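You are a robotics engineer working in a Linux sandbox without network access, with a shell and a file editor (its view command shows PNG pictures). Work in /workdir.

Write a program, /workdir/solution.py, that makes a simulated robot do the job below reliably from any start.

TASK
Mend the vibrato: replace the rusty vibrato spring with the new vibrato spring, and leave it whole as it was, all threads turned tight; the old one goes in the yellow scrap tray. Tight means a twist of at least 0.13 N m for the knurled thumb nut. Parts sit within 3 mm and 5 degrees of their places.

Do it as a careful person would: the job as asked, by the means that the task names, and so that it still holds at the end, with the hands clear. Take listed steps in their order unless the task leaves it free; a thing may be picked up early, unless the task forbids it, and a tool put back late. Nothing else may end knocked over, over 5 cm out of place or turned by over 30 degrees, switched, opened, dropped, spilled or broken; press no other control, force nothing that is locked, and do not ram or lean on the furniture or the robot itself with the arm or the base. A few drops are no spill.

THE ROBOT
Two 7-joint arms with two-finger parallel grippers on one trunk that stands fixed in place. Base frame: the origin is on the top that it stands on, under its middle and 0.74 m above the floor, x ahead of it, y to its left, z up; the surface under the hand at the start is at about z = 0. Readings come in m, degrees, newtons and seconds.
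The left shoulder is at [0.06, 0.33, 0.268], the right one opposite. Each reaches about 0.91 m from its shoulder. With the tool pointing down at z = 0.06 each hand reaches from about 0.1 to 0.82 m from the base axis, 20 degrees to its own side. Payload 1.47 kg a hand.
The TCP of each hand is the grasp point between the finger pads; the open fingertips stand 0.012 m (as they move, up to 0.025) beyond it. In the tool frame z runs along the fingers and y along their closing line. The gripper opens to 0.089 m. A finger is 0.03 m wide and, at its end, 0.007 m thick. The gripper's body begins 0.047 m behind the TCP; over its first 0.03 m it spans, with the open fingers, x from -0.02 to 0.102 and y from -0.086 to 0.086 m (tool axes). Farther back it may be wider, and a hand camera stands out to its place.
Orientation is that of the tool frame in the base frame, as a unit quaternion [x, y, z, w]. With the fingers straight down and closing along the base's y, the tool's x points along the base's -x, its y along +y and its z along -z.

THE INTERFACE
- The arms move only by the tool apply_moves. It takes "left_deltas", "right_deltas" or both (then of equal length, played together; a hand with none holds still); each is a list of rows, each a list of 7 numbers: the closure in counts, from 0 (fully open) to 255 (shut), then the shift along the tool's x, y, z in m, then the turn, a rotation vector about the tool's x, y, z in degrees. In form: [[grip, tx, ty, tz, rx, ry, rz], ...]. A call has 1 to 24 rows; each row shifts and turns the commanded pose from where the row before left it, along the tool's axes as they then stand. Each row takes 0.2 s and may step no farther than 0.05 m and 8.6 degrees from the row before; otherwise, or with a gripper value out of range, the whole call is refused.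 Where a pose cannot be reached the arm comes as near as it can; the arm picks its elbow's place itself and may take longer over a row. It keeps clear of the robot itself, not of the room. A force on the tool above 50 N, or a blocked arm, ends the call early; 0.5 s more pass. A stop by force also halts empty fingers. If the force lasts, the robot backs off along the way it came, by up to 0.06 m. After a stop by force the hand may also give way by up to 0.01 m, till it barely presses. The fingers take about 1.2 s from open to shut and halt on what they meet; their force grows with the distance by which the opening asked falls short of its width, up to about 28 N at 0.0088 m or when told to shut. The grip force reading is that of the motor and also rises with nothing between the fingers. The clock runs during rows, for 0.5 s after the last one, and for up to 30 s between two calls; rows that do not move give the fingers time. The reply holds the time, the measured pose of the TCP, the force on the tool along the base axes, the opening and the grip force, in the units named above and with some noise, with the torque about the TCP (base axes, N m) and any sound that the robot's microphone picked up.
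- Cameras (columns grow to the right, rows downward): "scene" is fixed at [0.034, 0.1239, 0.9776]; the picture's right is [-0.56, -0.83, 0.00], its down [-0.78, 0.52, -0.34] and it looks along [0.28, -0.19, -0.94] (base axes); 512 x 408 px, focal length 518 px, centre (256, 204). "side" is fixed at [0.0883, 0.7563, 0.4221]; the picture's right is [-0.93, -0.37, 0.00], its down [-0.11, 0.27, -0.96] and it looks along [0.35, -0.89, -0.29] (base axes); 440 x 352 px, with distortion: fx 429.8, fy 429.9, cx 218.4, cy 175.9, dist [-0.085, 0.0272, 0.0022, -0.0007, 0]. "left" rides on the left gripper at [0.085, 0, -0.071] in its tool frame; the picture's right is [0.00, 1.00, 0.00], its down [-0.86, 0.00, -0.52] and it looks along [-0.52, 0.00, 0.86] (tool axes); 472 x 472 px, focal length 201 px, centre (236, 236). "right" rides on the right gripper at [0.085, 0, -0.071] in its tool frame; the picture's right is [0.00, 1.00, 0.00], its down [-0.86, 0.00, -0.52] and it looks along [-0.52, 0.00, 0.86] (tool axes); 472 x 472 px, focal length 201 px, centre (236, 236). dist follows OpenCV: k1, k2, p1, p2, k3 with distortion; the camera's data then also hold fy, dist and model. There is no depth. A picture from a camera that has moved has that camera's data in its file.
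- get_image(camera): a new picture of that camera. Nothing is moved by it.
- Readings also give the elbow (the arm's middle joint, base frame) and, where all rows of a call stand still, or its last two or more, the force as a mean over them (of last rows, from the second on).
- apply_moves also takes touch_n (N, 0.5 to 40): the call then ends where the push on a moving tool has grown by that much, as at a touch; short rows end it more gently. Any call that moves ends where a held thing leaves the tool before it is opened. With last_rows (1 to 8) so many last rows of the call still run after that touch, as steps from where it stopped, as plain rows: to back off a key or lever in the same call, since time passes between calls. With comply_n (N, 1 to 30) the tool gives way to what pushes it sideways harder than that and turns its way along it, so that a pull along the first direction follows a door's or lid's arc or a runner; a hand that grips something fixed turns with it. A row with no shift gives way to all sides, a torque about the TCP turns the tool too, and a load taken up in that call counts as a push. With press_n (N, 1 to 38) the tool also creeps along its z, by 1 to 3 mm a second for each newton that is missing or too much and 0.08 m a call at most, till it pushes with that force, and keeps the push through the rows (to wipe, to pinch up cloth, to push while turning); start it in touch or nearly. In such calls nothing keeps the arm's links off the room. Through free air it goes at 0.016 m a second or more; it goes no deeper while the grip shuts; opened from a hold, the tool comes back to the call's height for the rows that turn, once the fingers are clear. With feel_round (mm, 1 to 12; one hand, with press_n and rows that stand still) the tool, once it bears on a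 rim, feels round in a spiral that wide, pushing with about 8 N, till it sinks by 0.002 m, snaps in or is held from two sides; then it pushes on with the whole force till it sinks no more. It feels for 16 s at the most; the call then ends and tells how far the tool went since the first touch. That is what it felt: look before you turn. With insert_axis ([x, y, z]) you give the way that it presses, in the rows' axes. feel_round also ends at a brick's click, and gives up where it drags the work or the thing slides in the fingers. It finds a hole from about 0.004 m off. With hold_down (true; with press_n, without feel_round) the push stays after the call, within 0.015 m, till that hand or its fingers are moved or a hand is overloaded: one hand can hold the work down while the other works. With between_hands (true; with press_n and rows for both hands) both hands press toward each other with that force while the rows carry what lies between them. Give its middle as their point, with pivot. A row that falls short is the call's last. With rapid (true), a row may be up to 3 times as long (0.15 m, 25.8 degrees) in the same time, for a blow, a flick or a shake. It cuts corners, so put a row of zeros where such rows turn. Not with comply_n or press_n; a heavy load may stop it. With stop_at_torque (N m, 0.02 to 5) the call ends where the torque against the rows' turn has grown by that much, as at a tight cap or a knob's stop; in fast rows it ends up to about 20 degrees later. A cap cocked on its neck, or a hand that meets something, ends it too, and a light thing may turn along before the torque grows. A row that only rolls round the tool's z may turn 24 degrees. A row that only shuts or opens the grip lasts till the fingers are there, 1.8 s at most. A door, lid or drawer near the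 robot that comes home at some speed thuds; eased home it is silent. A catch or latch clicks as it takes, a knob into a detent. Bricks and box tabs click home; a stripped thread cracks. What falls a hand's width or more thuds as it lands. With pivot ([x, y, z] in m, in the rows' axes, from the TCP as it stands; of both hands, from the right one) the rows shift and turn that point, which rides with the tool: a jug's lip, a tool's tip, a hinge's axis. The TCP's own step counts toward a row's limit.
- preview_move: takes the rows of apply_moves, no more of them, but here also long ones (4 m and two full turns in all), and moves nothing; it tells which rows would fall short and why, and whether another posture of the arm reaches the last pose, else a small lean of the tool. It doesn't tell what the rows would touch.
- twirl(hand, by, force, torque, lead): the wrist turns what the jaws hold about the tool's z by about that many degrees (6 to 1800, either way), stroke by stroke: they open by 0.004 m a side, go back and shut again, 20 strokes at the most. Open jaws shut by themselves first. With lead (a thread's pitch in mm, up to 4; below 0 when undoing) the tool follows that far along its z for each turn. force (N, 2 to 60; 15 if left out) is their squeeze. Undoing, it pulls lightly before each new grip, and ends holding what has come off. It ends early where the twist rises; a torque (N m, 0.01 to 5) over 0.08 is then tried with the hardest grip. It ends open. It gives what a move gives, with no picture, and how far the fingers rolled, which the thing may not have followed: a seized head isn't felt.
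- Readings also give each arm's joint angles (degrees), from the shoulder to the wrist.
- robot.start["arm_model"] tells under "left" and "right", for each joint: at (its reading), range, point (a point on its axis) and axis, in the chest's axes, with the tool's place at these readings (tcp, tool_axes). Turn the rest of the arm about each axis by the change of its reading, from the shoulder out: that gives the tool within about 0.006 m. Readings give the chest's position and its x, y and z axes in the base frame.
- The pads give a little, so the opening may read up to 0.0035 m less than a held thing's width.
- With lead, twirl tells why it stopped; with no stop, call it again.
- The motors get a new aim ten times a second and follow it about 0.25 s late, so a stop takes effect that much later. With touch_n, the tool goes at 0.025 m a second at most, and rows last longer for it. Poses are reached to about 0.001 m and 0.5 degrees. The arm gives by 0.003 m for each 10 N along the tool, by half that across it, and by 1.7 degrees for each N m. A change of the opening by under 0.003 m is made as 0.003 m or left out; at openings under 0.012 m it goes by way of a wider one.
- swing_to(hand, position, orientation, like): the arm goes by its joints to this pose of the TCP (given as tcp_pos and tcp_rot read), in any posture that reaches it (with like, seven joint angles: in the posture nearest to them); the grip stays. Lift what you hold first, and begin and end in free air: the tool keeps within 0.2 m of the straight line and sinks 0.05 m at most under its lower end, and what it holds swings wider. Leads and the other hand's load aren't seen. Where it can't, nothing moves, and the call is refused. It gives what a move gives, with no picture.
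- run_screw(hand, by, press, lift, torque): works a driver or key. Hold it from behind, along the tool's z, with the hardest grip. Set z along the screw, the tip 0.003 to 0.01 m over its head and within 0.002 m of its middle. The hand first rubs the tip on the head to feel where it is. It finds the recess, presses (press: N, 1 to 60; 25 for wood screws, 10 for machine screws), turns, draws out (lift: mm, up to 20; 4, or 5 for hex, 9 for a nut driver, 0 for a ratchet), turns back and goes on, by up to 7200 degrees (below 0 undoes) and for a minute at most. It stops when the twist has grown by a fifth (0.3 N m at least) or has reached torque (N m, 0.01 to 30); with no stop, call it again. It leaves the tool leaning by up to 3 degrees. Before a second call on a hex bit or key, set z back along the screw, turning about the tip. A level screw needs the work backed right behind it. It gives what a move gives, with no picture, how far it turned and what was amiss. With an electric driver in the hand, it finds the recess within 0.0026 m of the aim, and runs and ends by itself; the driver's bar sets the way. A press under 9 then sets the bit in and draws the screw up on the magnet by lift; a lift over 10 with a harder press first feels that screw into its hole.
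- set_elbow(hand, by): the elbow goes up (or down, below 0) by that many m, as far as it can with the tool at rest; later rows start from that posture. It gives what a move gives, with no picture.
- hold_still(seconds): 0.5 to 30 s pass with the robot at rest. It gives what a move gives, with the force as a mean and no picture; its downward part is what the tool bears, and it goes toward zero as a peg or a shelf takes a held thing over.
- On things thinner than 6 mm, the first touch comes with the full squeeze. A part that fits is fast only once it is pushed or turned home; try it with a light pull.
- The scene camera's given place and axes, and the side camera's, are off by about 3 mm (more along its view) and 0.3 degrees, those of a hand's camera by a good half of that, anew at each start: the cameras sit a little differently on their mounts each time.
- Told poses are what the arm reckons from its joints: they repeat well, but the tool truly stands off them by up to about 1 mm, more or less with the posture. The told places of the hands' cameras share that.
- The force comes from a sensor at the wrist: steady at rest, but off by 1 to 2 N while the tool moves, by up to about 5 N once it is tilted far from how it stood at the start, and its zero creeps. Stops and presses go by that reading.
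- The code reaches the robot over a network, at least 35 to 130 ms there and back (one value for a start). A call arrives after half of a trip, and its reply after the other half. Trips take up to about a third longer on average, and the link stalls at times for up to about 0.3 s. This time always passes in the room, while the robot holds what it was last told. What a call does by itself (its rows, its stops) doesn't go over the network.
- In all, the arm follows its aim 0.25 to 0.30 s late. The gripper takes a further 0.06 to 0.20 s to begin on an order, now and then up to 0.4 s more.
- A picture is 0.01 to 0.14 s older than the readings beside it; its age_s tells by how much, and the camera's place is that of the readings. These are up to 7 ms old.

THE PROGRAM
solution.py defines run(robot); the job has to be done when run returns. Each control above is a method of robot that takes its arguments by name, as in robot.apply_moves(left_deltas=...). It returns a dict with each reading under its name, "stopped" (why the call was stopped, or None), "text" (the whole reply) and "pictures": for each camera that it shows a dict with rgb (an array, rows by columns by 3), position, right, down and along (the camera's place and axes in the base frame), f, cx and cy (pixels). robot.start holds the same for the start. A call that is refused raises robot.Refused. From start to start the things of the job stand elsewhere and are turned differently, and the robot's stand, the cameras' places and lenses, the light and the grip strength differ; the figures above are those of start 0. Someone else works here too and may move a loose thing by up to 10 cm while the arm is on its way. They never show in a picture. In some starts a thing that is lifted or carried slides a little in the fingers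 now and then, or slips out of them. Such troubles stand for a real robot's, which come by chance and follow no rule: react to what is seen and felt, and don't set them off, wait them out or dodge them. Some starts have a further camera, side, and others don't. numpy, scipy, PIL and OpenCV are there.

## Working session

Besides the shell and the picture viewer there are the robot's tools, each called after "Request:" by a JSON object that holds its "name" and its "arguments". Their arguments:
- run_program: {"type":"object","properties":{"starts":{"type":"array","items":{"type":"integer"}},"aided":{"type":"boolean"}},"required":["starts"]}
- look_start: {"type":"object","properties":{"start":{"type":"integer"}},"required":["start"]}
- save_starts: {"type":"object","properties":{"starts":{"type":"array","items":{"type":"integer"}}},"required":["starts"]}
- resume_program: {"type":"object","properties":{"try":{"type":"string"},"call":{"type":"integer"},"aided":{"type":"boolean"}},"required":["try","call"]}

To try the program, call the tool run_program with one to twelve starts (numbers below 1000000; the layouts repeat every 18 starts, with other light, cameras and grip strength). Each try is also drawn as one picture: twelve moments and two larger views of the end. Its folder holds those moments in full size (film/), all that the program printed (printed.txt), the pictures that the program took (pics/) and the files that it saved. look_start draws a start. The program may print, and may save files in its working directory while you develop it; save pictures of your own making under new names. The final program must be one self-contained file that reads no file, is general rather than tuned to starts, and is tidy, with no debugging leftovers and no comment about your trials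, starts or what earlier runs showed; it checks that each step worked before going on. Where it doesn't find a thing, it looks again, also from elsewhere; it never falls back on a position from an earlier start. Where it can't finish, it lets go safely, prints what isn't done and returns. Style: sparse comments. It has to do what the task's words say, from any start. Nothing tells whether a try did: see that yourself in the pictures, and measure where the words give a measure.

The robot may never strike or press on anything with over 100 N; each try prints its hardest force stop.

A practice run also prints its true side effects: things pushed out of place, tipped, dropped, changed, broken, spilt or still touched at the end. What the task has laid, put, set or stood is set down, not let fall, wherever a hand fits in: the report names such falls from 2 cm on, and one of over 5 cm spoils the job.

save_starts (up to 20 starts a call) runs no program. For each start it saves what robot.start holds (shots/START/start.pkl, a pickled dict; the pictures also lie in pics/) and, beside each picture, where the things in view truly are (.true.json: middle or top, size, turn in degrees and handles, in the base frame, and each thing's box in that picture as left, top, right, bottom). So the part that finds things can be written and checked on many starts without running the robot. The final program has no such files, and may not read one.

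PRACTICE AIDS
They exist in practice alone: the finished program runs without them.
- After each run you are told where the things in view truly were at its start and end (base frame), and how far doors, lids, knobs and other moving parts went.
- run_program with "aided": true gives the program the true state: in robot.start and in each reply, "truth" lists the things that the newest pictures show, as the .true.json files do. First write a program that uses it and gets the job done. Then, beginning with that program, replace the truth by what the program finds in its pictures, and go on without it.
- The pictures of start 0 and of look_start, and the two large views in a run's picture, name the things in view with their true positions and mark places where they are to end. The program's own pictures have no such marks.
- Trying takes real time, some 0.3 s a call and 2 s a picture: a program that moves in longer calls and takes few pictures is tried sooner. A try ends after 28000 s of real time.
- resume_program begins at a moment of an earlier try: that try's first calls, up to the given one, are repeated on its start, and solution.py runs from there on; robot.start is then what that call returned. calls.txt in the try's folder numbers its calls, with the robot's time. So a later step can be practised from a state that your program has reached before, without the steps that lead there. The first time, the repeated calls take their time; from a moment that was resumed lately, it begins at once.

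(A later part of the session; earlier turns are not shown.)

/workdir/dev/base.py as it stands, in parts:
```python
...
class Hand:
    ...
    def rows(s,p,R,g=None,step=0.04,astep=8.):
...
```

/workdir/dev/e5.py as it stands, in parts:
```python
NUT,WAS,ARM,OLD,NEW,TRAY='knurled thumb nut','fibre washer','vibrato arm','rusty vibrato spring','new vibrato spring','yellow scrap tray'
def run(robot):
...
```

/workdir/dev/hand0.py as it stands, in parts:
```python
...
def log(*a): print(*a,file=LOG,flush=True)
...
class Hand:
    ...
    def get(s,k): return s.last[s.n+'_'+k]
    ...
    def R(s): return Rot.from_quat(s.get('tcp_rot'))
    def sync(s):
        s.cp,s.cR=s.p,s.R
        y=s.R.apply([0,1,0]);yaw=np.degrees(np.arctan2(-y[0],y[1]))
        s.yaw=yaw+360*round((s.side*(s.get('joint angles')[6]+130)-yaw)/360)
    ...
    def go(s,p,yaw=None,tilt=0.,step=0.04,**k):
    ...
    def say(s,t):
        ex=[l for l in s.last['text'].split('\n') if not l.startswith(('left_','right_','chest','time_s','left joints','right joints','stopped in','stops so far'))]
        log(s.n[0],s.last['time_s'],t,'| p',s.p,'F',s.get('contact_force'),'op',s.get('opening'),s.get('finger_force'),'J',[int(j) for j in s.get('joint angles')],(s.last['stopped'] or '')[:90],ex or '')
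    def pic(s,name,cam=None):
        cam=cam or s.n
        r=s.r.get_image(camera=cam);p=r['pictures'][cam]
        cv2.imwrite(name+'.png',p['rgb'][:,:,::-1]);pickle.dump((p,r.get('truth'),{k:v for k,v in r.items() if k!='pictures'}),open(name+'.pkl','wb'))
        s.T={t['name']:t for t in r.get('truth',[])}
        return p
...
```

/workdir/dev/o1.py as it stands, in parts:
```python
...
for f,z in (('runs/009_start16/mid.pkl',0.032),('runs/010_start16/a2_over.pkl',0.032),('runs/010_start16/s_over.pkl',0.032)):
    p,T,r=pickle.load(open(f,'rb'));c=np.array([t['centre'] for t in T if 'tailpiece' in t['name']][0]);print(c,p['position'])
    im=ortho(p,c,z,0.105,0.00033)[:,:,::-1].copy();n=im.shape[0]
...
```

View /workdir/v.png

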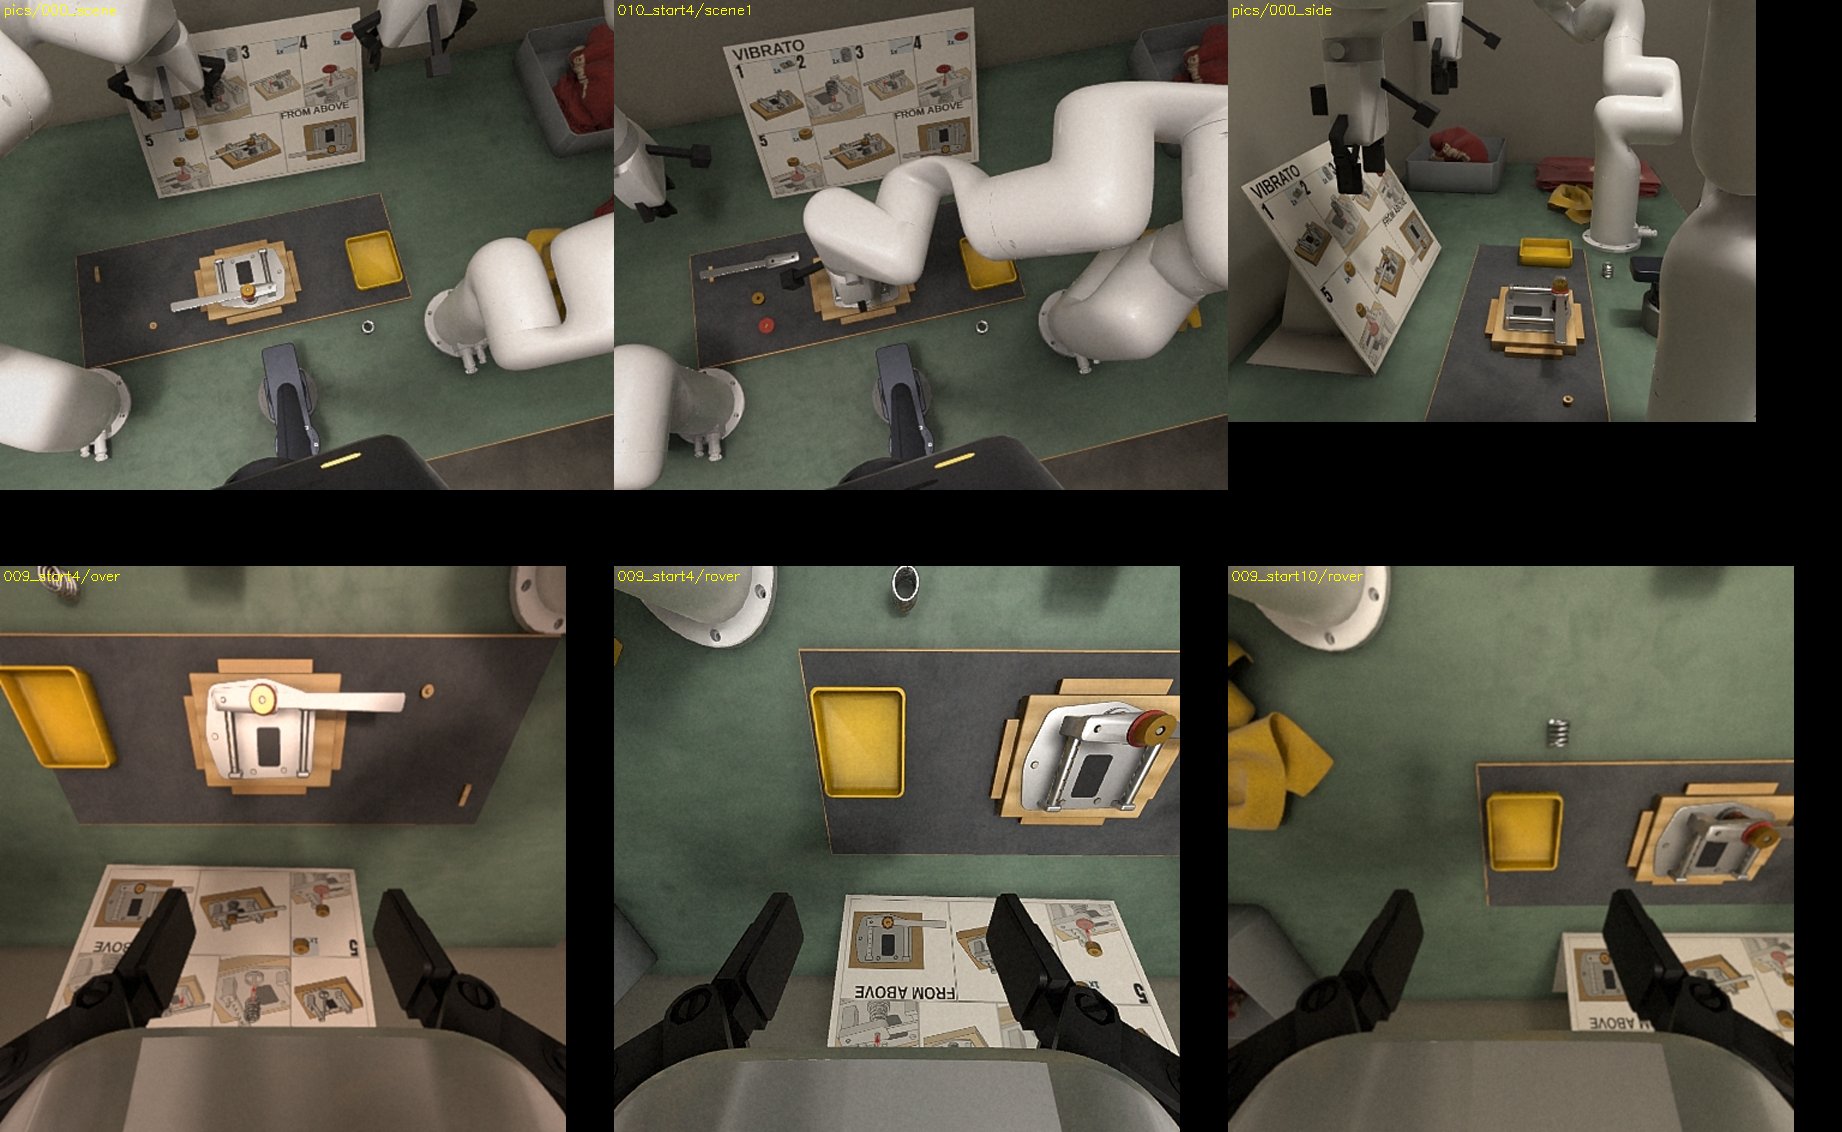

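```bash
cd /workdir; python - <<'E'
import pickle,numpy as np
for s in range(18):
    d=pickle.load(open(f'shots/{s}/start.pkl','rb'))
    print(s,{k:(v['rgb'].shape[:2],round(v['f']),round(v['cx']),round(v['cy']),'dist' in v) for k,v in d['pictures'].items()},np.round(d['pictures']['scene']['position'],2))
print(d['pictures']['side'].keys(),d['pictures']['side'].get('model'));print(d.keys());print(d['arm_model']['left'])
E
mkdir -p src; cat > src/a_head.py <<'E'
"""Replace the rusty spring of a guitar vibrato and put the vibrato together again."""
from dataclasses import dataclass

import cv2
import numpy as np
from scipy.spatial.transform import Rotation

UP = np.array([0.0, 0.0, 1.0])

# Heights in m.
BOARD_Z, BLOCK_Z, PLATE_Z, HUB_Z, STUD_Z = 0.012, 0.030, 0.034, 0.071, 0.084


def flat(point, z=0.0):
    return np.array([point[0], point[1], z])


def gap(a, b):
    return float(np.hypot(a[0] - b[0], a[1] - b[1]))


def wrap(angle, period=360):
    return (angle + period / 2) % period - period / 2


def ramp(value, low, high):
    return np.clip((value - low) / (high - low), 0, 1)


def direction(heading, lean=90.0):
    heading, lean = np.radians(heading), np.radians(lean)
    return np.array([np.sin(lean) * np.cos(heading), np.sin(lean) * np.sin(heading), np.cos(lean)])


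def turned(points, angle):
    c, s = np.cos(np.radians(angle)), np.sin(np.radians(angle))
    return np.asarray(points, float) @ np.array([[c, s, 0], [-s, c, 0], [0, 0, 1]])


def climb(score, start, steps, halvings=4):
    """Pattern search for the nearest maximum."""
    best, steps = np.array(start, float), np.array(steps, float)
    top = score(best)
    for _ in range(halvings):
        for _ in range(12):
            before = top
            for step in np.diag(steps)[steps > 0]:
                for trial in (best + step, best - step):
                    value = score(trial)
                    if value > top:
                        best, top = trial, value
                        break
            if top == before:
                break
        steps = steps / 2
    return best, top


@dataclass
class Frame:
    """A place and a turn about the vertical."""
    origin: np.ndarray
    angle: float

    def at(self, *local):
        return self.origin + turned(local if len(local) == 3 else local[0], self.angle)

    def local(self, points):
        return turned(np.asarray(points) - self.origin, -self.angle)

E
cat > src/b_vision.py <<'E'

# ---------------------------------------------------------------- vision

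class View:
    """A picture with its camera."""

    def __init__(self, picture, shift=0.0):
        rgb, f, cx, cy = (picture[key] for key in ("rgb", "f", "cx", "cy"))
        if picture.get("dist") is not None:
            lens = np.array([[f, 0, cx - 0.5], [0, picture.get("fy", f), cy - 0.5], [0, 0, 1]])
            ideal = np.array([[f, 0, cx - 0.5], [0, f, cy - 0.5], [0, 0, 1]])
            rgb = cv2.undistort(rgb, lens, np.array(picture["dist"], float), None, ideal)
        self.rgb = cv2.GaussianBlur(rgb.astype(np.float32), (0, 0), 0.7) + 3
        self.eye = np.array(picture["position"]) + shift
        self.axes = np.array([picture[key] for key in ("right", "down", "along")])
        self.f, self.middle = f, np.array([cx, cy]) - 0.5
        self.root = np.sqrt(self.rgb)
        self.warm = np.log(self.rgb[..., 0] / self.rgb[..., 1])
        self.yellow = np.log(self.rgb[..., 1] / self.rgb[..., 2])
        self.maps = {}

    def project(self, points):
        q = (points - self.eye) @ self.axes.T
        return q[..., :2] / np.maximum(q[..., 2:], 1e-3) * self.f + self.middle

    def ray(self, pixel):
        d = (np.asarray(pixel) - self.middle) / self.f
        return d @ self.axes[:2] + self.axes[2]

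    def hit(self, pixel, z):
        d = self.ray(pixel)
        return self.eye + d * (z - self.eye[2]) / np.minimum(d[..., 2:], -1e-3)

    def pixel_size(self, point):
        return float((point - self.eye) @ self.axes[2] / self.f)

    @staticmethod
    def read(image, pixels):
        pixels = np.asarray(pixels, np.float32)
        if pixels.ndim == 2:
            return cv2.remap(image, pixels[None], None, cv2.INTER_LINEAR)[0]
        return cv2.remap(image, pixels, None, cv2.INTER_LINEAR)

    def colour(self, name):
        """How much each pixel looks like the material, from 0 to 1."""
        if name not in self.maps:
            self.maps[name] = MATERIALS[name](self).astype(np.float32)
        return self.maps[name]

    def across(self, image, points, tangents, offsets):
        """Samples of the image to both sides of a curve, offsets in pixels."""
        here = self.project(points)
        along = self.project(points + 1e-4 * tangents) - here
        normal = along[:, ::-1] * [1, -1] / (np.linalg.norm(along, axis=1, keepdims=True) + 1e-9)
        return self.read(image, here + np.array(offsets)[:, None, None] * normal)

    def edges(self, points, tangents, reach=1.0):
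        """How clear an edge the picture has along a curve, from 0 to 1 for each point."""
        a, b = self.across(self.root, points, tangents, (-reach, reach))
        step = np.linalg.norm(a - b, axis=-1)
        return step / (step + 2.0)


def shine(view):
    blue = view.root[..., 2]
    ground = cv2.medianBlur((blue * 15).astype(np.uint8), 41) / 15
    return ramp(blue - ground, 0.5, 1.5) * ramp(view.yellow, 0.45, 0.35) * ramp(view.warm, 0.35, 0.25)


MATERIALS = {
    "brass": lambda v: ramp(v.yellow, 0.55, 0.85) * ramp(v.warm, 0.85, 0.65),
    "fibre": lambda v: ramp(v.warm, 0.45, 0.85) * ramp(v.warm - v.yellow, 0.1, 0.4),
    "rust": lambda v: ramp(v.warm, 0.25, 0.42) * ramp(v.warm, 0.9, 0.7) * ramp(v.yellow - v.warm, 0.55, 0.25),
    "wood": lambda v: ramp(v.warm + v.yellow, 0.35, 0.55) * ramp(v.yellow, 0.85, 0.7) * ramp(v.warm, 0.6, 0.45),
    "yellow": lambda v: ramp(v.yellow, 0.65, 0.9) * ramp(v.warm, 0.7, 0.55),
    "chrome": shine,
}


def outline(corners, z, spacing=0.003):
    """Points and tangents along a closed polygon."""
    corners = np.array([[x, y, z] for x, y in corners])
    points, tangents = [], []
    for a, b in zip(corners, np.roll(corners, -1, axis=0)):
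        length = np.linalg.norm(b - a)
        share = np.arange(spacing, length - spacing / 2, spacing) / length
        points.append(a + share[:, None] * (b - a))
        tangents.append(np.tile((b - a) / length, (len(share), 1)))
    return np.vstack(points), np.vstack(tangents)


def box(x0, x1, y0, y1):
    return [(x0, y0), (x1, y0), (x1, y1), (x0, y1)]


def circle(centre, radius, axis=UP, count=32):
    u = np.cross(axis, [0.6, 0.8, 0.0] if abs(axis[2]) > 0.7 else UP)
    u = u / np.linalg.norm(u)
    angle = np.linspace(0, 2 * np.pi, count, endpoint=False)[:, None]
    spokes = np.cos(angle) * u + np.sin(angle) * np.cross(axis, u)
    return centre + radius * spokes, np.cross(axis, spokes)


def joined(*curves):
    return tuple(np.vstack(column) for column in zip(*curves))


def fit_edges(views, curves, frame, shift=0.003, turn=1.5):
    """Moves a model's curves onto the edges of the pictures."""
    points, tangents = curves

    def score(pose, reach):
        placed = flat(pose, frame.origin[2]) + turned(points, pose[2])
        return np.mean([view.edges(placed, turned(tangents, pose[2]), reach).mean() for view in views])

    pose = [*frame.origin[:2], frame.angle]
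    pose, _ = climb(lambda p: score(p, 4.0), pose, [shift, shift, turn], 2)
    pose, _ = climb(lambda p: score(p, 2.0), pose, [shift / 3, shift / 3, turn / 3], 2)
    pose, quality = climb(lambda p: score(p, 1.0), pose, [shift / 6, shift / 6, turn / 6], 4)
    return Frame(flat(pose, frame.origin[2]), pose[2]), quality


def match(view, image, z, patches, centre, half, period=360):
    """Best place and turn of a pattern of weighted boxes in the view from above."""
    cell = 0.002
    span = np.arange(-half, half, cell)
    x, y = np.meshgrid(centre[0] + span, centre[1] + span, indexing="ij")
    grid = np.stack([x, y, np.full_like(x, z)], -1)
    plan = view.read(image, view.project(grid))
    size = int(max(np.hypot(*np.abs(np.reshape(p[:4], (2, 2))).max(1)) for p in patches) / cell) + 1
    x, y = np.meshgrid(*[np.arange(-size, size + 1) * cell] * 2, indexing="ij")
    best = (None, -1.0)
    for angle in range(0, period, 5):
        local = turned(np.stack([x, y, 0 * x], -1), -angle)
        pattern = np.zeros(x.shape, np.float32)
        for x0, x1, y0, y1, weight in patches:
            pattern[(local[..., 0] > x0) & (local[..., 0] < x1) & (local[..., 1] > y0) & (local[..., 1] < y1)] = weight
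        scores = cv2.filter2D(plan, -1, pattern / pattern.clip(0).sum(), borderType=cv2.BORDER_CONSTANT)
        if scores.max() > best[1]:
            best = (Frame(flat(grid[np.unravel_index(scores.argmax(), scores.shape)]), angle), float(scores.max()))
    return best


# The vibrato's frame has its origin under the stud and its y along the handle.
BLOCK_EDGES = joined(outline(box(-0.024, 0.096, -0.08, 0.08), BLOCK_Z),
                     outline(box(0.0255, 0.0685, -0.0135, 0.0135), PLATE_Z, 0.0012))
BLOCK_PATTERN = [(-0.05, 0.122, -0.106, 0.106, -0.5), (-0.036, 0.108, -0.048, 0.048, 1), (-0.002, 0.074, -0.092, 0.092, 1),
                 (-0.024, 0.096, -0.08, 0.08, 1), (-0.014, 0.086, -0.064, 0.054, -0.7)]
E
cat > dev/lib.py <<'E'
import glob,pickle,os,sys,json
import numpy as np,cv2
np.set_printoptions(suppress=True,precision=4,linewidth=200)
exec(''.join(open(f).read() for f in sorted(glob.glob('/workdir/src/[ab]*.py'))))
def load(f):
    p,T,r=pickle.load(open(f,'rb'));return p,{t['name']:t for t in T or []},r
def tr(T,n):
    t=[v for k,v in T.items() if n in k and 'centre' in v];return np.array(t[0]['centre']) if t else None
def shot(s):
    d=pickle.load(open(f'/workdir/shots/{s}/start.pkl','rb'));T={}
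    for f in glob.glob(f'/workdir/shots/{s}/pics/*.true.json'):
        j=json.load(open(f));j=j if isinstance(j,list) else j.get('things',j)
        for t in j:T[t['name']]=t
    return d,T
E
cat > dev/t1.py <<'E'
exec(open('/workdir/dev/lib.py').read())
import time
for s in range(18):
    d,T=shot(s);v=View(d['pictures']['scene']);t=time.time()
    fr,q=match(v,v.colour('wood'),BLOCK_Z,BLOCK_PATTERN,(0.3,0),0.4)
    f2,q2=fit_edges([v],BLOCK_EDGES,fr)
    tray,q3=match(v,v.colour('yellow'),0.026,[(-0.065,0.065,-0.057,0.057,-1),(-0.05,0.05,-0.0425,0.0425,1)],(0.3,0),0.4,180)
    print(s,(fr.origin-tr(T,'nut'))[:2]*1e3,fr.angle,round(q,2),'|',(f2.origin-tr(T,'nut'))[:2]*1e3,round(f2.angle,1),round(q2,2),'tray',(tray.origin-tr(T,'tray'))[:2]*1e3,tray.angle,T['yellow scrap tray']['yaw'],round(q3,2),round(time.time()-t,1))
E
python dev/t1.py
```

```text
0 {'scene': ((408, 512), 518, 256, 204, False), 'right': ((472, 472), 201, 236, 236, False), 'left': ((472, 472), 201, 236, 236, False), 'side': ((352, 440), 430, 218, 176, True)} [0.03 0.12 0.98]
1 {'scene': ((408, 512), 560, 256, 204, False), 'right': ((472, 472), 201, 236, 236, False), 'left': ((472, 472), 201, 236, 236, False), 'side': ((352, 440), 430, 218, 176, True)} [-0.14  0.13  0.98]
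2 {'scene': ((408, 512), 544, 256, 204, False), 'right': ((472, 472), 201, 236, 236, False), 'left': ((472, 472), 201, 236, 236, False), 'side': ((352, 440), 430, 218, 176, True)} [-0.    0.12  0.96]
3 {'scene': ((408, 512), 478, 256, 204, False), 'right': ((472, 472), 201, 236, 236, False), 'left': ((472, 472), 201, 236, 236, False), 'side': ((352, 440), 430, 218, 176, True)} [-0.06 -0.22  0.95]
4 {'scene': ((408, 512), 454, 256, 204, False), 'right': ((472, 472), 201, 236, 236, False), 'left': ((472, 472), 201, 236, 236, False), 'side': ((352, 440), 430, 218, 176, True)} [-0.09 -0.01  0.98]
5 {'scene': ((408, 512), 560, 256, 204, False), 'right': ((472, 472), 201, 236, 236, False), 'left': ((472, 472), 201, 236, 236, False), 'side': ((352, 440), 430, 218, 176, True)} [0.33 0.22 1.32]
6 {'scene': ((408, 512), 560, 256, 204, False), 'right': ((472, 472), 201, 236, 236, False), 'left': ((472, 472), 201, 236, 236, False), 'side': ((352, 440), 430, 218, 176, True)} [-0.14 -0.13  1.33]
7 {'scene': ((408, 512), 534, 256, 204, False), 'right': ((472, 472), 201, 236, 236, False), 'left': ((472, 472), 201, 236, 236, False), 'side': ((352, 440), 422, 218, 176, True)} [0.08 0.29 0.95]
8 {'scene': ((408, 512), 560, 256, 204, False), 'right': ((472, 472), 201, 236, 236, False), 'left': ((472, 472), 201, 236, 236, False), 'side': ((352, 440), 430, 218, 176, True)} [0.04 0.1  0.95]
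9 {'scene': ((408, 512), 445, 256, 204, False), 'right': ((472, 472), 201, 236, 236, False), 'left': ((472, 472), 201, 236, 236, False), 'side': ((352, 440), 404, 218, 176, True)} [ 0.02 -0.02  0.97]
10 {'scene': ((408, 512), 489, 256, 204, False), 'right': ((472, 472), 201, 236, 236, False), 'left': ((472, 472), 201, 236, 236, False), 'side': ((352, 440), 430, 218, 176, True)} [-0.08 -0.09  0.96]
11 {'scene': ((408, 512), 560, 256, 204, False), 'right': ((472, 472), 201, 236, 236, False), 'left': ((472, 472), 201, 236, 236, False), 'side': ((352, 440), 430, 218, 176, True)} [-0.17 -0.01  1.27]
12 {'scene': ((408, 512), 560, 256, 204, False), 'right': ((472, 472), 201, 236, 236, False), 'left': ((472, 472), 201, 236, 236, False), 'side': ((352, 440), 430, 218, 176, True)} [0.01 0.11 1.  ]
13 {'scene': ((408, 512), 535, 256, 204, False), 'right': ((472, 472), 201, 236, 236, False), 'left': ((472, 472), 201, 236, 236, False), 'side': ((352, 440), 430, 218, 176, True)} [-0.03  0.02  0.95]
14 {'scene': ((408, 512), 560, 256, 204, False), 'right': ((472, 472), 201, 236, 236, False), 'left': ((472, 472), 201, 236, 236, False), 'side': ((352, 440), 430, 218, 176, True)} [ 0.02 -0.04  0.99]
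15 {'scene': ((408, 512), 444, 256, 204, False), 'right': ((472, 472), 201, 236, 236, False), 'left': ((472, 472), 201, 236, 236, False), 'side': ((352, 440), 430, 218, 176, True)} [ 0.03 -0.18  0.96]
16 {'scene': ((408, 512), 560, 256, 204, False), 'right': ((472, 472), 201, 236, 236, False), 'left': ((472, 472), 201, 236, 236, False), 'side': ((352, 440), 430, 218, 176, True)} [-0.21  0.08  1.27]
17 {'scene': ((408, 512), 436, 256, 204, False), 'right': ((472, 472), 201, 236, 236, False), 'left': ((472, 472), 201, 236, 236, False), 'side': ((352, 440), 430, 218, 176, True)} [ 0.1  -0.03  1.01]
dict_keys(['position', 'right', 'down', 'along', 'f', 'cx', 'cy', 'fy', 'dist', 'model', 'age_s', 'rgb']) radial
dict_keys(['stopped', 'text', 'time_s', 'left_tcp_pos', 'left_tcp_rot', 'left_contact_force', 'left_ft_torque', 'left_opening', 'left_finger_force', 'left_joint angles', 'left_elbow', 'right_tcp_pos', 'right_tcp_rot', 'right_contact_force', 'right_ft_torque', 'right_opening', 'right_finger_force', 'right_joint angles', 'right_elbow', 'chest position', 'chest axes', 'pictures', 'arm_model'])
{'at': [36.56, -23.93, -17.23, 133.99, -7.38, 69.13, -156.64], 'range': [[-175.0, 175.0], [-116.0, 118.0], [-175.0, 175.0], [-3.0, 181.0], [-175.0, 175.0], [-95.0, 178.0], [-175.0, 175.0]], 'point': [[0.06, 0.33, 0.0], [0.06, 0.33, 0.0], [-0.0354, 0.4008, 0.2679], [0.0106, 0.386, 0.2882], [0.3335, 0.2573, 0.238], [0.3335, 0.2573, 0.238], [0.4032, 0.2271, 0.141]], 'axis': [[0.0, 0.0, -1.0], [0.5956, 0.8033, 0.0], [0.3258, -0.2416, -0.9141], [0.3514, 0.9285, -0.1201], [-0.8577, 0.3707, 0.3562], [0.3967, 0.918, -0.0001], [0.0, 0.0001, 1.0]], 'slides': [False, False, False, False, False, False, False], 'tcp': [0.4032, 0.2271, -0.0088], 'tool_axes': [[-1.0, 0.0002, 0.0], [0.0002, 1.0, -0.0002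], [0.0, -0.0001, -1.0]]}
0 [ 4. -4.] 0 0.71 | [ 4.625 -2.   ] 0.1 0.63 tray [ 5. -5.] 0 -90.0 0.87 0.7
1 [ 4. -2.] 5 0.7 | [5.9375 2.    ] 0.6 0.6 tray [ 7. -1.] 5 -90.0 0.85 0.6
2 [ 0. -2.] 5 0.71 | [2.1875 4.    ] 0.4 0.63 tray [3. 1.] 0 -90.0 0.87 0.6
3 [0. 0.] 5 0.68 | [1.375 5.   ] 0.5 0.61 tray [3. 1.] 0 -90.0 0.86 0.6
4 [-2.  8.] 355 0.68 | [-0.4375  6.0625] 359.8 0.58 tray [-3.  5.] 0 -90.0 0.89 0.6
5 [4. 0.] 355 0.68 | [ 5.875 -2.   ] 359.8 0.6 tray [ 5. -5.] 0 -90.0 0.87 0.6
6 [ -6. -14.] 5 0.55 | [-2.6875 -7.375 ] -0.1 0.58 tray [ -3. -11.] 0 -90.0 0.81 0.6
7 [-2. 12.] 355 0.7 | [-0.75   9.375] 360.2 0.61 tray [-1.  7.] 0 -90.0 0.87 0.6
8 [-6. -6.] 5 0.68 | [-4.1875 -0.5   ] 0.4 0.62 tray [-2. -4.] 55 -37.0 0.9 0.6
9 [ -8. -10.] 5 0.71 | [-5.25 -3.75] 0.1 0.64 tray [-7. -5.] 15 -77.0 0.88 0.6
10 [ 4. -8.] 5 0.69 | [ 6.5  -1.25] 0.2 0.59 tray [ 9. -5.] 0 -90.0 0.88 0.6
11 [-8.  2.] 5 0.51 | [-5.875  8.125] 0.1 0.58 tray [-5.  5.] 0 -90.0 0.88 0.6
12 [-2.  2.] 0 0.72 | [-1.0625  5.4375] 0.3 0.64 tray [-1.  3.] 175 -90.0 0.87 0.6
13 [-4. -8.] 0 0.71 | [-3.375 -5.875] 0.1 0.6 tray [-3. -7.] 0 -90.0 0.88 0.6
14 [-2.  8.] 0 0.73 | [-0.625 10.875] 0.1 0.63 tray [-1.  9.] 0 -90.0 0.88 0.6
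15 [ 0. -2.] 5 0.67 | [1.25 3.5 ] 0.2 0.61 tray [ 2. -1.] 155 -116.0 0.82 0.6
16 [8. 4.] 355 0.7 | [13.5625  4.8125] 356.5 0.54 tray [7. 1.] 60 153.0 0.89 0.6
17 [0. 2.] 355 0.67 | [1.5625 1.1875] 360.2 0.62 tray [ 1. -3.] 0 -90.0 0.84 0.6
```

```bash
cd /workdir; cat > src/b_vision2.py <<'E'


@dataclass
class Ring:
    """A round part; 'squeeze' is the opening asked when it is gripped."""
    name: str
    material: str
    radius: float
    length: float
    bore: float
    squeeze: float = 0.0

    def rims(self, centre, axis):
        rim = circle(centre, self.radius, axis, 24)[0]
        return np.vstack([rim + axis * self.length / 2, rim - axis * self.length / 2])

    def visible_edges(self, view, centre, axis):
        sight = view.eye - centre
        axis = axis * np.sign(axis @ sight)
        near, far = centre + axis * self.length / 2, centre - axis * self.length / 2
        points, tangents = circle(far, self.radius, axis, 48)
        facing = (points - far) @ sight > self.radius ** 2
        return joined(circle(near, self.radius, axis, 48), circle(near, self.bore, axis, 24),
                      (points[facing], tangents[facing]))


NUT = Ring("thumb nut", "brass", 0.0106, 0.011, 0.0033)
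WASHER = Ring("washer", "fibre", 0.0131, 0.003, 0.0035, 0.016)
OLD_SPRING = Ring("rusty spring", "rust", 0.011, 0.025, 0.0077)
NEW_SPRING = Ring("new spring", "chrome", 0.011, 0.025, 0.0077)


@dataclass
class Sighting:
    centre: np.ndarray
    axis: np.ndarray
    quality: float

    @property
    def upright(self):
        return abs(self.axis[2]) > 0.8


def closed(image, pixels):
    size = 2 * int(pixels / 2) + 1
    return cv2.morphologyEx(image, cv2.MORPH_CLOSE, cv2.getStructuringElement(cv2.MORPH_ELLIPSE, (size, size)))


def overlap_with(view, part, guess):
    """Makes a function that tells how well a pose of the part covers its colour near the guess."""
    scale = view.pixel_size(guess)
    half = int((0.02 + part.radius) / scale)
    corner = np.round(view.project(guess)).astype(int) - half
    span = np.arange(2 * half + 1)
    patch = view.read(view.colour(part.material), np.stack(np.meshgrid(span, span), -1) + corner)
    patch = closed(patch, (2 * part.bore + 0.003) / scale)
    margin = cv2.getStructuringElement(cv2.MORPH_ELLIPSE, (2 * int(0.003 / scale) + 3,) * 2)

    def overlap(centre, axis):
        hull = cv2.convexHull(((view.project(part.rims(centre, axis)) - corner) * 16).astype(np.int32))
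        shape = cv2.fillConvexPoly(np.zeros(patch.shape, np.uint8), hull, 255, cv2.LINE_AA, 4)
        inside, around = shape / np.float32(255), cv2.dilate(shape, margin) / np.float32(255)
        both = (patch * inside).sum()
        return both / (inside.sum() + (patch * around).sum() - both + 1)

    return overlap


def coil_top(view, centre):
    """Contrast of the bright top turn of a standing spring."""
    points, tangents = circle(centre + UP * 0.011, 0.0094, UP, 48)
    side = 0.0024 / view.pixel_size(centre)
    a, middle, b = view.across(view.root[..., 2], points, tangents, (-side, 0, side))
    ridge = (middle - (a + b) / 2).reshape(12, 4).mean(1)
    return float(np.mean(ridge / (np.abs(ridge) + 0.7)))


def coil_turns(view, centre, axis):
    """How strongly the picture is banded across the axis of a lying spring."""
    sideways = np.cross(axis, UP)
    along, angle = np.meshgrid(np.arange(-0.011, 0.0111, 0.001), np.radians(np.arange(-60, 61, 15)))
    along, angle = along.reshape(-1, 1), angle.reshape(-1, 1)
    points = centre + along * axis + 0.01 * (np.sin(angle) * sideways + np.cos(angle) * UP)
    tangents = np.cos(angle) * sideways - np.sin(angle) * UP
    grey = view.root[..., 2]
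    over = np.subtract(*view.across(grey, points, tangents, (-1.2, 1.2)))
    with_ = view.read(grey, view.project(points + 0.0009 * tangents)) - view.read(grey, view.project(points - 0.0009 * tangents))
    return float(np.mean(np.abs(over) / (np.abs(over) + 1) - np.abs(with_) / (np.abs(with_) + 1)))


def fit_outline(views, part, guess, lean, headings=(0,), free_z=True):
    overlaps = [overlap_with(view, part, guess) for view in views]
    banded = part is NEW_SPRING and lean > 45

    def score(pose):
        axis = direction(pose[3], lean)
        value = np.mean([overlap(pose[:3], axis) for overlap in overlaps])
        return value + (np.mean([coil_turns(view, pose[:3], axis) for view in views]) if banded else 0)

    steps = [0.003, 0.003, 0.004 * free_z, 15 * (lean > 0)]
    starts = [climb(score, [*guess, heading], steps, 1) for heading in headings]
    pose, quality = climb(score, max(starts, key=lambda s: s[1])[0], np.array(steps) / 2, 4)
    return Sighting(pose[:3], direction(pose[3], lean), quality)


def fit_upright(views, part, guess, free_z=True):
    rough = fit_outline(views, part, guess, 0, free_z=free_z)
    if part is OLD_SPRING:
        return rough
    if part is NEW_SPRING:
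        def score(centre):
            return np.mean([coil_top(view, centre) for view in views])
        shifts = np.array([(x, y, z) for x in range(-4, 5) for y in range(-4, 5) for z in range(-6 * free_z, 7 * free_z + 1, 3)])
        start = max(rough.centre + shifts * 0.001, key=score)
        centre, clear = climb(score, start, [0.0006, 0.0006, 0.001 * free_z], 3)
        return Sighting(centre, UP, rough.quality + clear)

    def score(centre):
        return np.mean([view.edges(*part.visible_edges(view, centre, UP)).mean() for view in views])
    return Sighting(climb(score, rough.centre, [0.0006, 0.0006, 0.001 * free_z], 4)[0], UP, rough.quality)
E
cat > dev/t2.py <<'E'
exec(open('/workdir/dev/lib.py').read())
import time
CAL={}
for d in sorted(glob.glob('runs/009_start*')):
    V=[];P=[];Q=[];R=[];t=time.time()
    for k in range(4):
        p,T,r=load(f'{d}/c{k}.pkl');v=View(p);S=flat(tr(T,'nut'),0.0795)
        s=fit_upright([v],NUT,S+[0.002,-0.002,0],False);P.append(s.centre);Q.append(s.quality);R.append(Rotation.from_quat(r['left_tcp_rot']).as_matrix())
    A=np.vstack([np.hstack([np.eye(2),m[:2,:2]]) for m in R]);b=np.concatenate([p[:2] for p in P]);x=np.linalg.lstsq(A,b,rcond=None)[0]
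    CAL[d]=x
    print(d[9:],'S err',(x[:2]-S[:2])*1e3,'e',x[2:]*1e3,'res',np.abs(A@x-b).max().round(5)*1e3,np.round(Q,2),round(time.time()-t,1))
pickle.dump(CAL,open('dev/cal.pkl','wb'))
for d in sorted(glob.glob('runs/009_start*')):
    V=[];t=time.time()
    for k in (1,2):
        p,T,r=load(f'{d}/s{k}.pkl');V.append(View(p));c=tr(T,'new vib')
    g=c+[0.003,-0.003,0.005]
    a=fit_upright(V,NEW_SPRING,g);b=fit_outline(V,NEW_SPRING,g,90,range(0,180,30))
    print(d[9:],T['new vibrato spring']['tilt'],'up',(a.centre-c)*1e3,round(a.quality,2),[round(coil_top(v,a.centre),2) for v in V],'lie',(b.centre-c)*1e3,b.axis,round(b.quality,2),[round(coil_turns(v,b.centre,b.axis),2) for v in V],round(time.time()-t,1))
E
python dev/t2.py
```

```text
Traceback (most recent call last):
  File "/workdir/dev/t2.py", line 8, in <module>
    s=fit_upright([v],NUT,S+[0.002,-0.002,0],False);P.append(s.centre);Q.append(s.quality);R.append(Rotation.from_quat(r['left_tcp_rot']).as_matrix())
                                                                                                                       ~^^^^^^^^^^^^^^^^
KeyError: 'left_tcp_rot'
```

```bash
cd /workdir; cat >> dev/lib.py <<'E'
def toolR(v):
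    y=v.axes[0];x=-0.8556*v.axes[1]-0.5176*v.axes[2];return np.array([x,y,np.cross(x,y)]).T
E
sed -i "s/R.append(Rotation.from_quat(r\['left_tcp_rot'\]).as_matrix())/R.append(toolR(v))/" dev/t2.py; python dev/t2.py
```

```text
start1 S err [-1.1873  0.5883] e [ 0.5623 -0.2069] res 0.19 [0.91 0.85 0.85 0.87] 0.1
start10 S err [-1.5165 -0.1862] e [ 2.0322 -0.6902] res 0.12999999999999998 [0.92 0.86 0.86 0.87] 0.1
start13 S err [-0.9639 -1.1103] e [-1.5374  0.0488] res 0.21000000000000002 [0.92 0.9  0.87 0.88] 0.1
start14 S err [ 1.3539 -0.2195] e [1.1721 0.1305] res 0.25999999999999995 [0.89 0.85 0.83 0.87] 0.1
start15 S err [0.7898 0.9346] e [0.4716 1.349 ] res 0.06999999999999999 [0.9  0.85 0.8  0.85] 0.1
start16 S err [-0.9052  1.5067] e [ 1.0141 -1.1798] res 0.08 [0.9  0.87 0.82 0.86] 0.1
start17 S err [-0.3542  1.7797] e [ 0.6901 -1.0711] res 0.18000000000000002 [0.91 0.86 0.85 0.87] 0.1
start2 S err [-1.7691 -0.263 ] e [0.8445 1.6964] res 0.19 [0.91 0.88 0.86 0.87] 0.1
start3 S err [-0.9109 -0.3119] e [2.4381 1.6965] res 0.22 [0.83 0.84 0.79 0.83] 0.1
start4 S err [-0.8407  0.6246] e [0.7774 0.732 ] res 0.17 [0.83 0.8  0.77 0.81] 0.1
start5 S err [0.9141 1.3763] e [0.7988 1.0767] res 0.05 [0.83 0.84 0.75 0.83] 0.1
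start8 S err [0.5482 1.3778] e [-0.8323  2.1755] res 0.23 [0.89 0.88 0.83 0.85] 0.1
start1 0 up [ 0.275   0.0125 -2.5   ] 1.56 [0.79, 0.84] lie [ 3.1875  1.5    -2.75  ] [-0.9808  0.1951  0.    ] 0.81 [0.13, 0.1] 0.4
start10 90 up [-3.075  1.45  -4.   ] 0.87 [0.4, 0.21] lie [ 0.375  1.125 -6.   ] [-0.9952 -0.098   0.    ] 0.83 [0.21, 0.25] 0.6
start13 0 up [-2.0375  3.4875 -3.    ] 1.36 [0.41, 0.8] lie [-0.1875  4.875  -5.    ] [-0.1951  0.9808  0.    ] 0.83 [0.19, 0.11] 0.5
start14 0 up [-0.9625  0.425  -3.25  ] 1.61 [0.8, 0.83] lie [-1.5     2.8125 -3.    ] [-0.0164  0.9999  0.    ] 0.83 [0.14, 0.19] 0.5
start15 0 up [ 0.2375 -0.45   -0.75  ] 1.61 [0.82, 0.86] lie [0. 0. 1.] [-0.0491  0.9988  0.    ] 0.8 [0.14, 0.16] 0.5
start16 0 up [ 0.3125  0.425  -0.5   ] 1.47 [0.67, 0.81] lie [0.375 1.5   1.   ] [-0.1629  0.9866  0.    ] 0.82 [0.19, 0.15] 0.5
start17 90 up [ 11.6875   1.35   -13.5   ] 0.94 [0.57, 0.09] lie [ 0.75    0.5625 -6.75  ] [1. 0. 0.] 0.86 [0.25, 0.28] 0.6
start2 0 up [1.025  0.7125 3.    ] 1.54 [0.77, 0.82] lie [1.5    0.1875 2.    ] [0.179  0.9838 0.    ] 0.81 [0.21, 0.13] 0.4
start3 0 up [0.425  1.4625 1.5   ] 1.57 [0.83, 0.85] lie [0.75 1.5  3.  ] [-0.1467  0.9892  0.    ] 0.81 [0.15, 0.17] 0.4
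start4 0 up [ 0.7125 -0.6     0.75  ] 1.49 [0.76, 0.69] lie [6. 0. 1.] [0.97  0.243 0.   ] 0.82 [0.11, 0.11] 0.4
start5 0 up [-0.5125 -0.175  -1.25  ] 1.62 [0.82, 0.87] lie [ 0.1875  0.9375 -1.    ] [-0.098   0.9952  0.    ] 0.83 [0.16, 0.15] 0.4
start8 0 up [ 0.5375 -0.475  -0.75  ] 1.56 [0.77, 0.82] lie [ 3.      1.3125 -1.75  ] [-0.243  0.97   0.   ] 0.81 [0.16, 0.1] 0.5
```

```bash
cd /workdir; cat > dev/o2.py <<'E'
exec(open('/workdir/dev/lib.py').read())
ims=[]
for f,z in (('runs/010_start16/a2_far.pkl',0.022),('runs/010_start16/a2_see.pkl',0.022),('runs/010_start14/a2_far.pkl',0.022),('runs/010_start5/a2_far.pkl',0.022),('runs/009_start16/mid.pkl',0.071),('runs/009_start16/c3.pkl',0.071)):
    p,T,r=load(f);v=View(p);c=tr(T,'vibrato arm');res=0.00025
    x,y=np.meshgrid(np.arange(0.025,-0.025,-res),np.arange(0.11,-0.11,-res),indexing='ij')
    im=cv2.remap(p['rgb'],v.project(np.stack([x+c[0],y+c[1],0*x+z],-1)).astype('f'),None,cv2.INTER_CUBIC)[:,:,::-1]
    im=(255*(im/255.)**0.6).astype(np.uint8)
    for k in range(-5,16):
        q=int((0.11-(k*0.01-0.043))/res);cv2.line(im,(q,0),(q,14 if k==0 else 7),(0,255,255))
    for k in range(-2,3):
        q=int((0.025-k*0.01)/res);cv2.line(im,(0,q),(8,q),(0,255,255))
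    ims.append(im)
cv2.imwrite('v.png',np.vstack([np.hstack(ims[i:i+2]) for i in (0,2,4)]))
E
python dev/o2.py
cat > dev/t3.py <<'E'
exec(open('/workdir/dev/lib.py').read())
CAL=pickle.load(open('dev/cal.pkl','rb'))
D=[]
for d,x in CAL.items():
    for k in('c0','c1','c2','c3'):
        p,T,r=load(f'{d}/{k}.pkl');v=View(p);v.eye=v.eye-toolR(v)@[x[2],x[3],0];D.append((v,flat(x[:2]),d))
def sc(c):return np.mean([v.edges(c[0]+S,c[1]).mean() for v,S,_ in D])
print(climb(lambda q:sc(outline(box(q[0],q[1],q[2],q[3]),q[4])),[-0.024,0.096,-0.08,0.08,0.03],[0.001]*5,4))
print(climb(lambda q:sc(outline(box(q[0],q[1],q[2],q[3]),q[4],0.0012)),[0.0255,0.0685,-0.0135,0.0135,0.034],[0.001]*5,4))
N=lambda q:np.mean([v.edges(*Ring('','',q[0],q[1],q[2]).visible_edges(v,S+UP*(0.085-q[1]/2),UP)).mean() for v,S,_ in D])
print(climb(N,[0.0106,0.011,0.0033],[0.0003]*3,3))
E
python dev/t3.py
```

```text
(array([-0.0243,  0.0965, -0.0805,  0.0808,  0.0284]), np.float32(0.38385677))
(array([ 0.0266,  0.07  , -0.0118,  0.0158,  0.034 ]), np.float32(0.66873866))
(array([0.0105, 0.0114, 0.0033]), np.float32(0.5430934))
```

View /workdir/v.png

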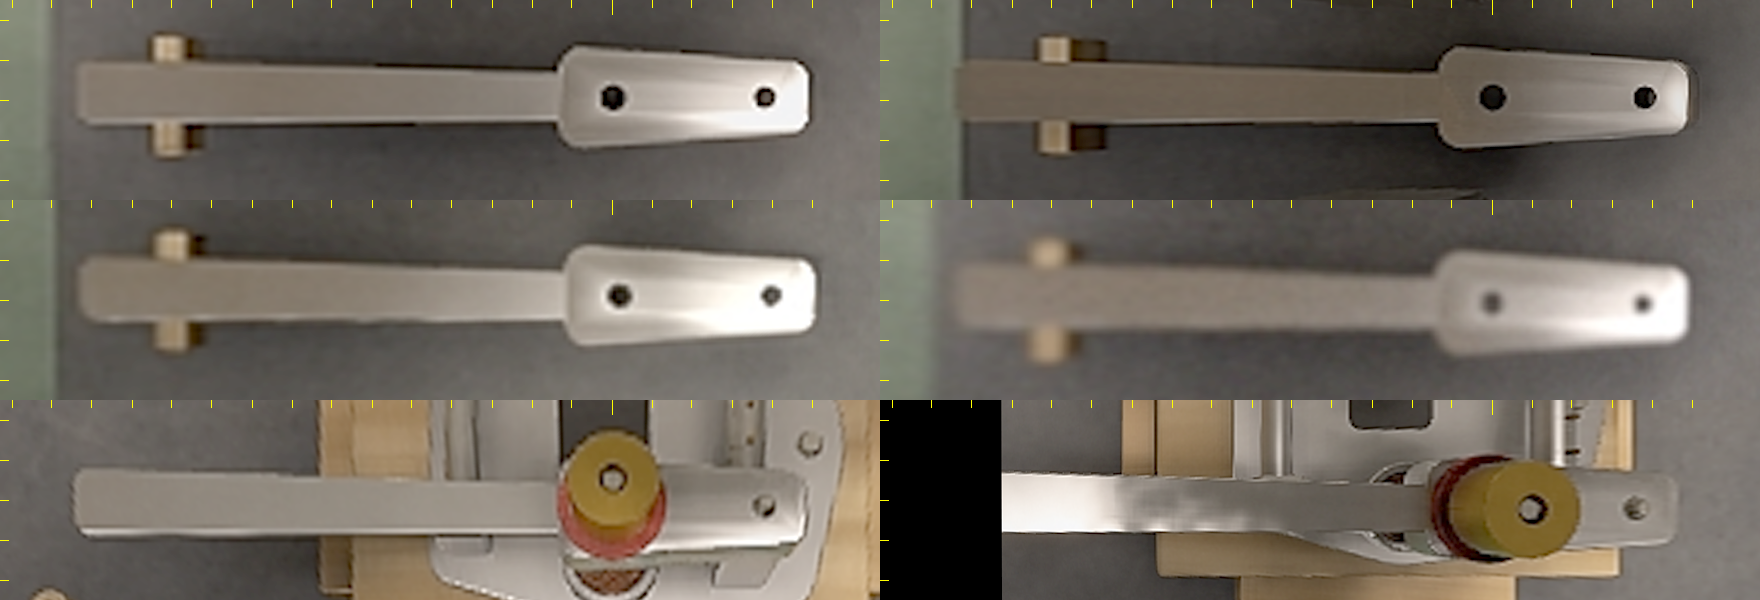

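```bash
cd /workdir; cat > dev/e6.py <<'E'
def run(robot):
    L=Hand(robot,'left');R=Hand(robot,'right')
    for H in (R,L):
        H.last=robot.swing_to(hand=H.n,position=[0.30,0.45*H.side,0.28],orientation=pose(150*H.side).as_quat().tolist(),like=[-20,-45,0,135,0,88,-10]);H.sync();H.say('swing')
    L.pic('scene','scene')
    def prev(H,way):
        p,Rr,y0=H.cp,H.cR,H.yaw;rows=[]
        for q,yaw,tilt in way:
            n=int(abs(yaw-y0)//90+1)
            for i in range(1,n+1):
                R2=pose(y0+(yaw-y0)*i/n,tilt);qq=p+(np.array(q)-p)/(n-i+1)
                rows.append([140]+Rr.inv().apply(qq-p).tolist()+(Rr.inv()*R2).as_rotvec(degrees=True).tolist());p,Rr=qq,R2
            y0=yaw
        return robot.preview_move(**{H.n+'_deltas':rows})
    r=prev(L,[([0.3,0.1,0.13],90,0),([0.3,0.1,0.04],90,0)]);log(r)
    r=prev(L,[([0.15,0.25,0.13],90,0),([0.15,0.25,0.04],90,0)]);log(r)
    r=prev(L,[([0.05,0.0,0.13],90,0),([0.05,0.0,0.04],90,0)]);log(r)
    import time
    for H,yaw in ((R,-90),(R,-180),(L,90)):
        log(H.n,yaw)
        for x in (0.36,0.28,0.22,0.18,0.14,0.10,0.06):
            o=[]
            for y in (0.3,0.2,0.1,0.0,-0.08,-0.14,-0.2,-0.26):
                r=prev(H,[([0.28,0.1*H.side,0.13],yaw,0),([x,y,0.13],yaw,0),([x,y,0.03],yaw,0)])
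                o.append(r['text'].replace('\n',' ')[:400])
            pickle.dump(o,open('prev_%s_%d_%.2f.pkl'%(H.n,yaw,x),'wb'))
    L.go([0.28,0.12,0.16],90);L.go([0.28,0.12,0.16],300);L.go([0.28,0.12,0.16],335);L.go([0.28,0.12,0.16],90)
    L.last=robot.set_elbow(hand='left',by=0.2);L.say('elbow');log(L.last['text']);L.go([0.28,0.12,0.15],90)
    L.last=robot.set_elbow(hand='left',by=-0.03);L.say('elbow');L.go([0.28,0.12,0.16],90);L.go([0.3,0.2,0.16],90)
E
cat dev/hand0.py dev/e6.py > solution.py
```

```text
(no output)
```

Request:
{"name": "run_program", "arguments": {"starts": [4], "aided": true}}

```text
start 4: the program ran to its end; ended at 38 s after 185 calls; force stops 0; side effects: none; picture: runs/011_start4/film.png
truly, at the start (base frame, m): new vibrato spring middle [0.086, -0.164, 0.013], turned -6.0 degrees; vibrato arm middle [0.182, 0.073, 0.066], turned -90.0 degrees; fibre washer middle [0.182, 0.03, 0.072], turned -90.0 degrees; knurled thumb nut middle [0.182, 0.03, 0.079], turned -90.0 degrees; rusty vibrato spring middle [0.182, 0.03, 0.048], turned -90.0 degrees; scrap tray top [0.203, -0.205, 0.016], turned -90.0 degrees; vibrato leaflet middle [0.521, -0.041, 0.133], turned -91.0 degrees; vibrato tailpiece middle [0.218, 0.03, 0.048], turned -90.0 degrees; grey work board middle [0.233, 0.04, 0.012], turned -90.0 degrees; yellow scrap tray middle [0.203, -0.205, 0.024], turned -90.0 degrees
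truly, at the end (base frame, m): new vibrato spring middle [0.086, -0.164, 0.013], turned -6.0 degrees; vibrato arm middle [0.182, 0.073, 0.066], turned -90.0 degrees; fibre washer middle [0.182, 0.03, 0.072], turned -90.0 degrees; knurled thumb nut middle [0.182, 0.03, 0.079], turned -90.0 degrees; rusty vibrato spring middle [0.182, 0.03, 0.048], turned -90.0 degrees; scrap tray top [0.203, -0.205, 0.016], turned -90.0 degrees; grey work board middle [0.233, 0.04, 0.012], turned -90.0 degrees; vibrato tailpiece middle [0.218, 0.03, 0.048], turned -90.0 degrees; vibrato leaflet middle [0.521, -0.041, 0.133], turned -91.0 degrees; polishing cloth middle [0.096, -0.53, 0.018], its own corners [[0.03, -0.466, 0.001], [0.002, -0.546, 0.023], [0.152, -0.526, 0.001], [0.121, -0.424, 0.001]], 25% lying open; yellow scrap tray middle [0.203, -0.205, 0.024], turned -90.0 degrees
```

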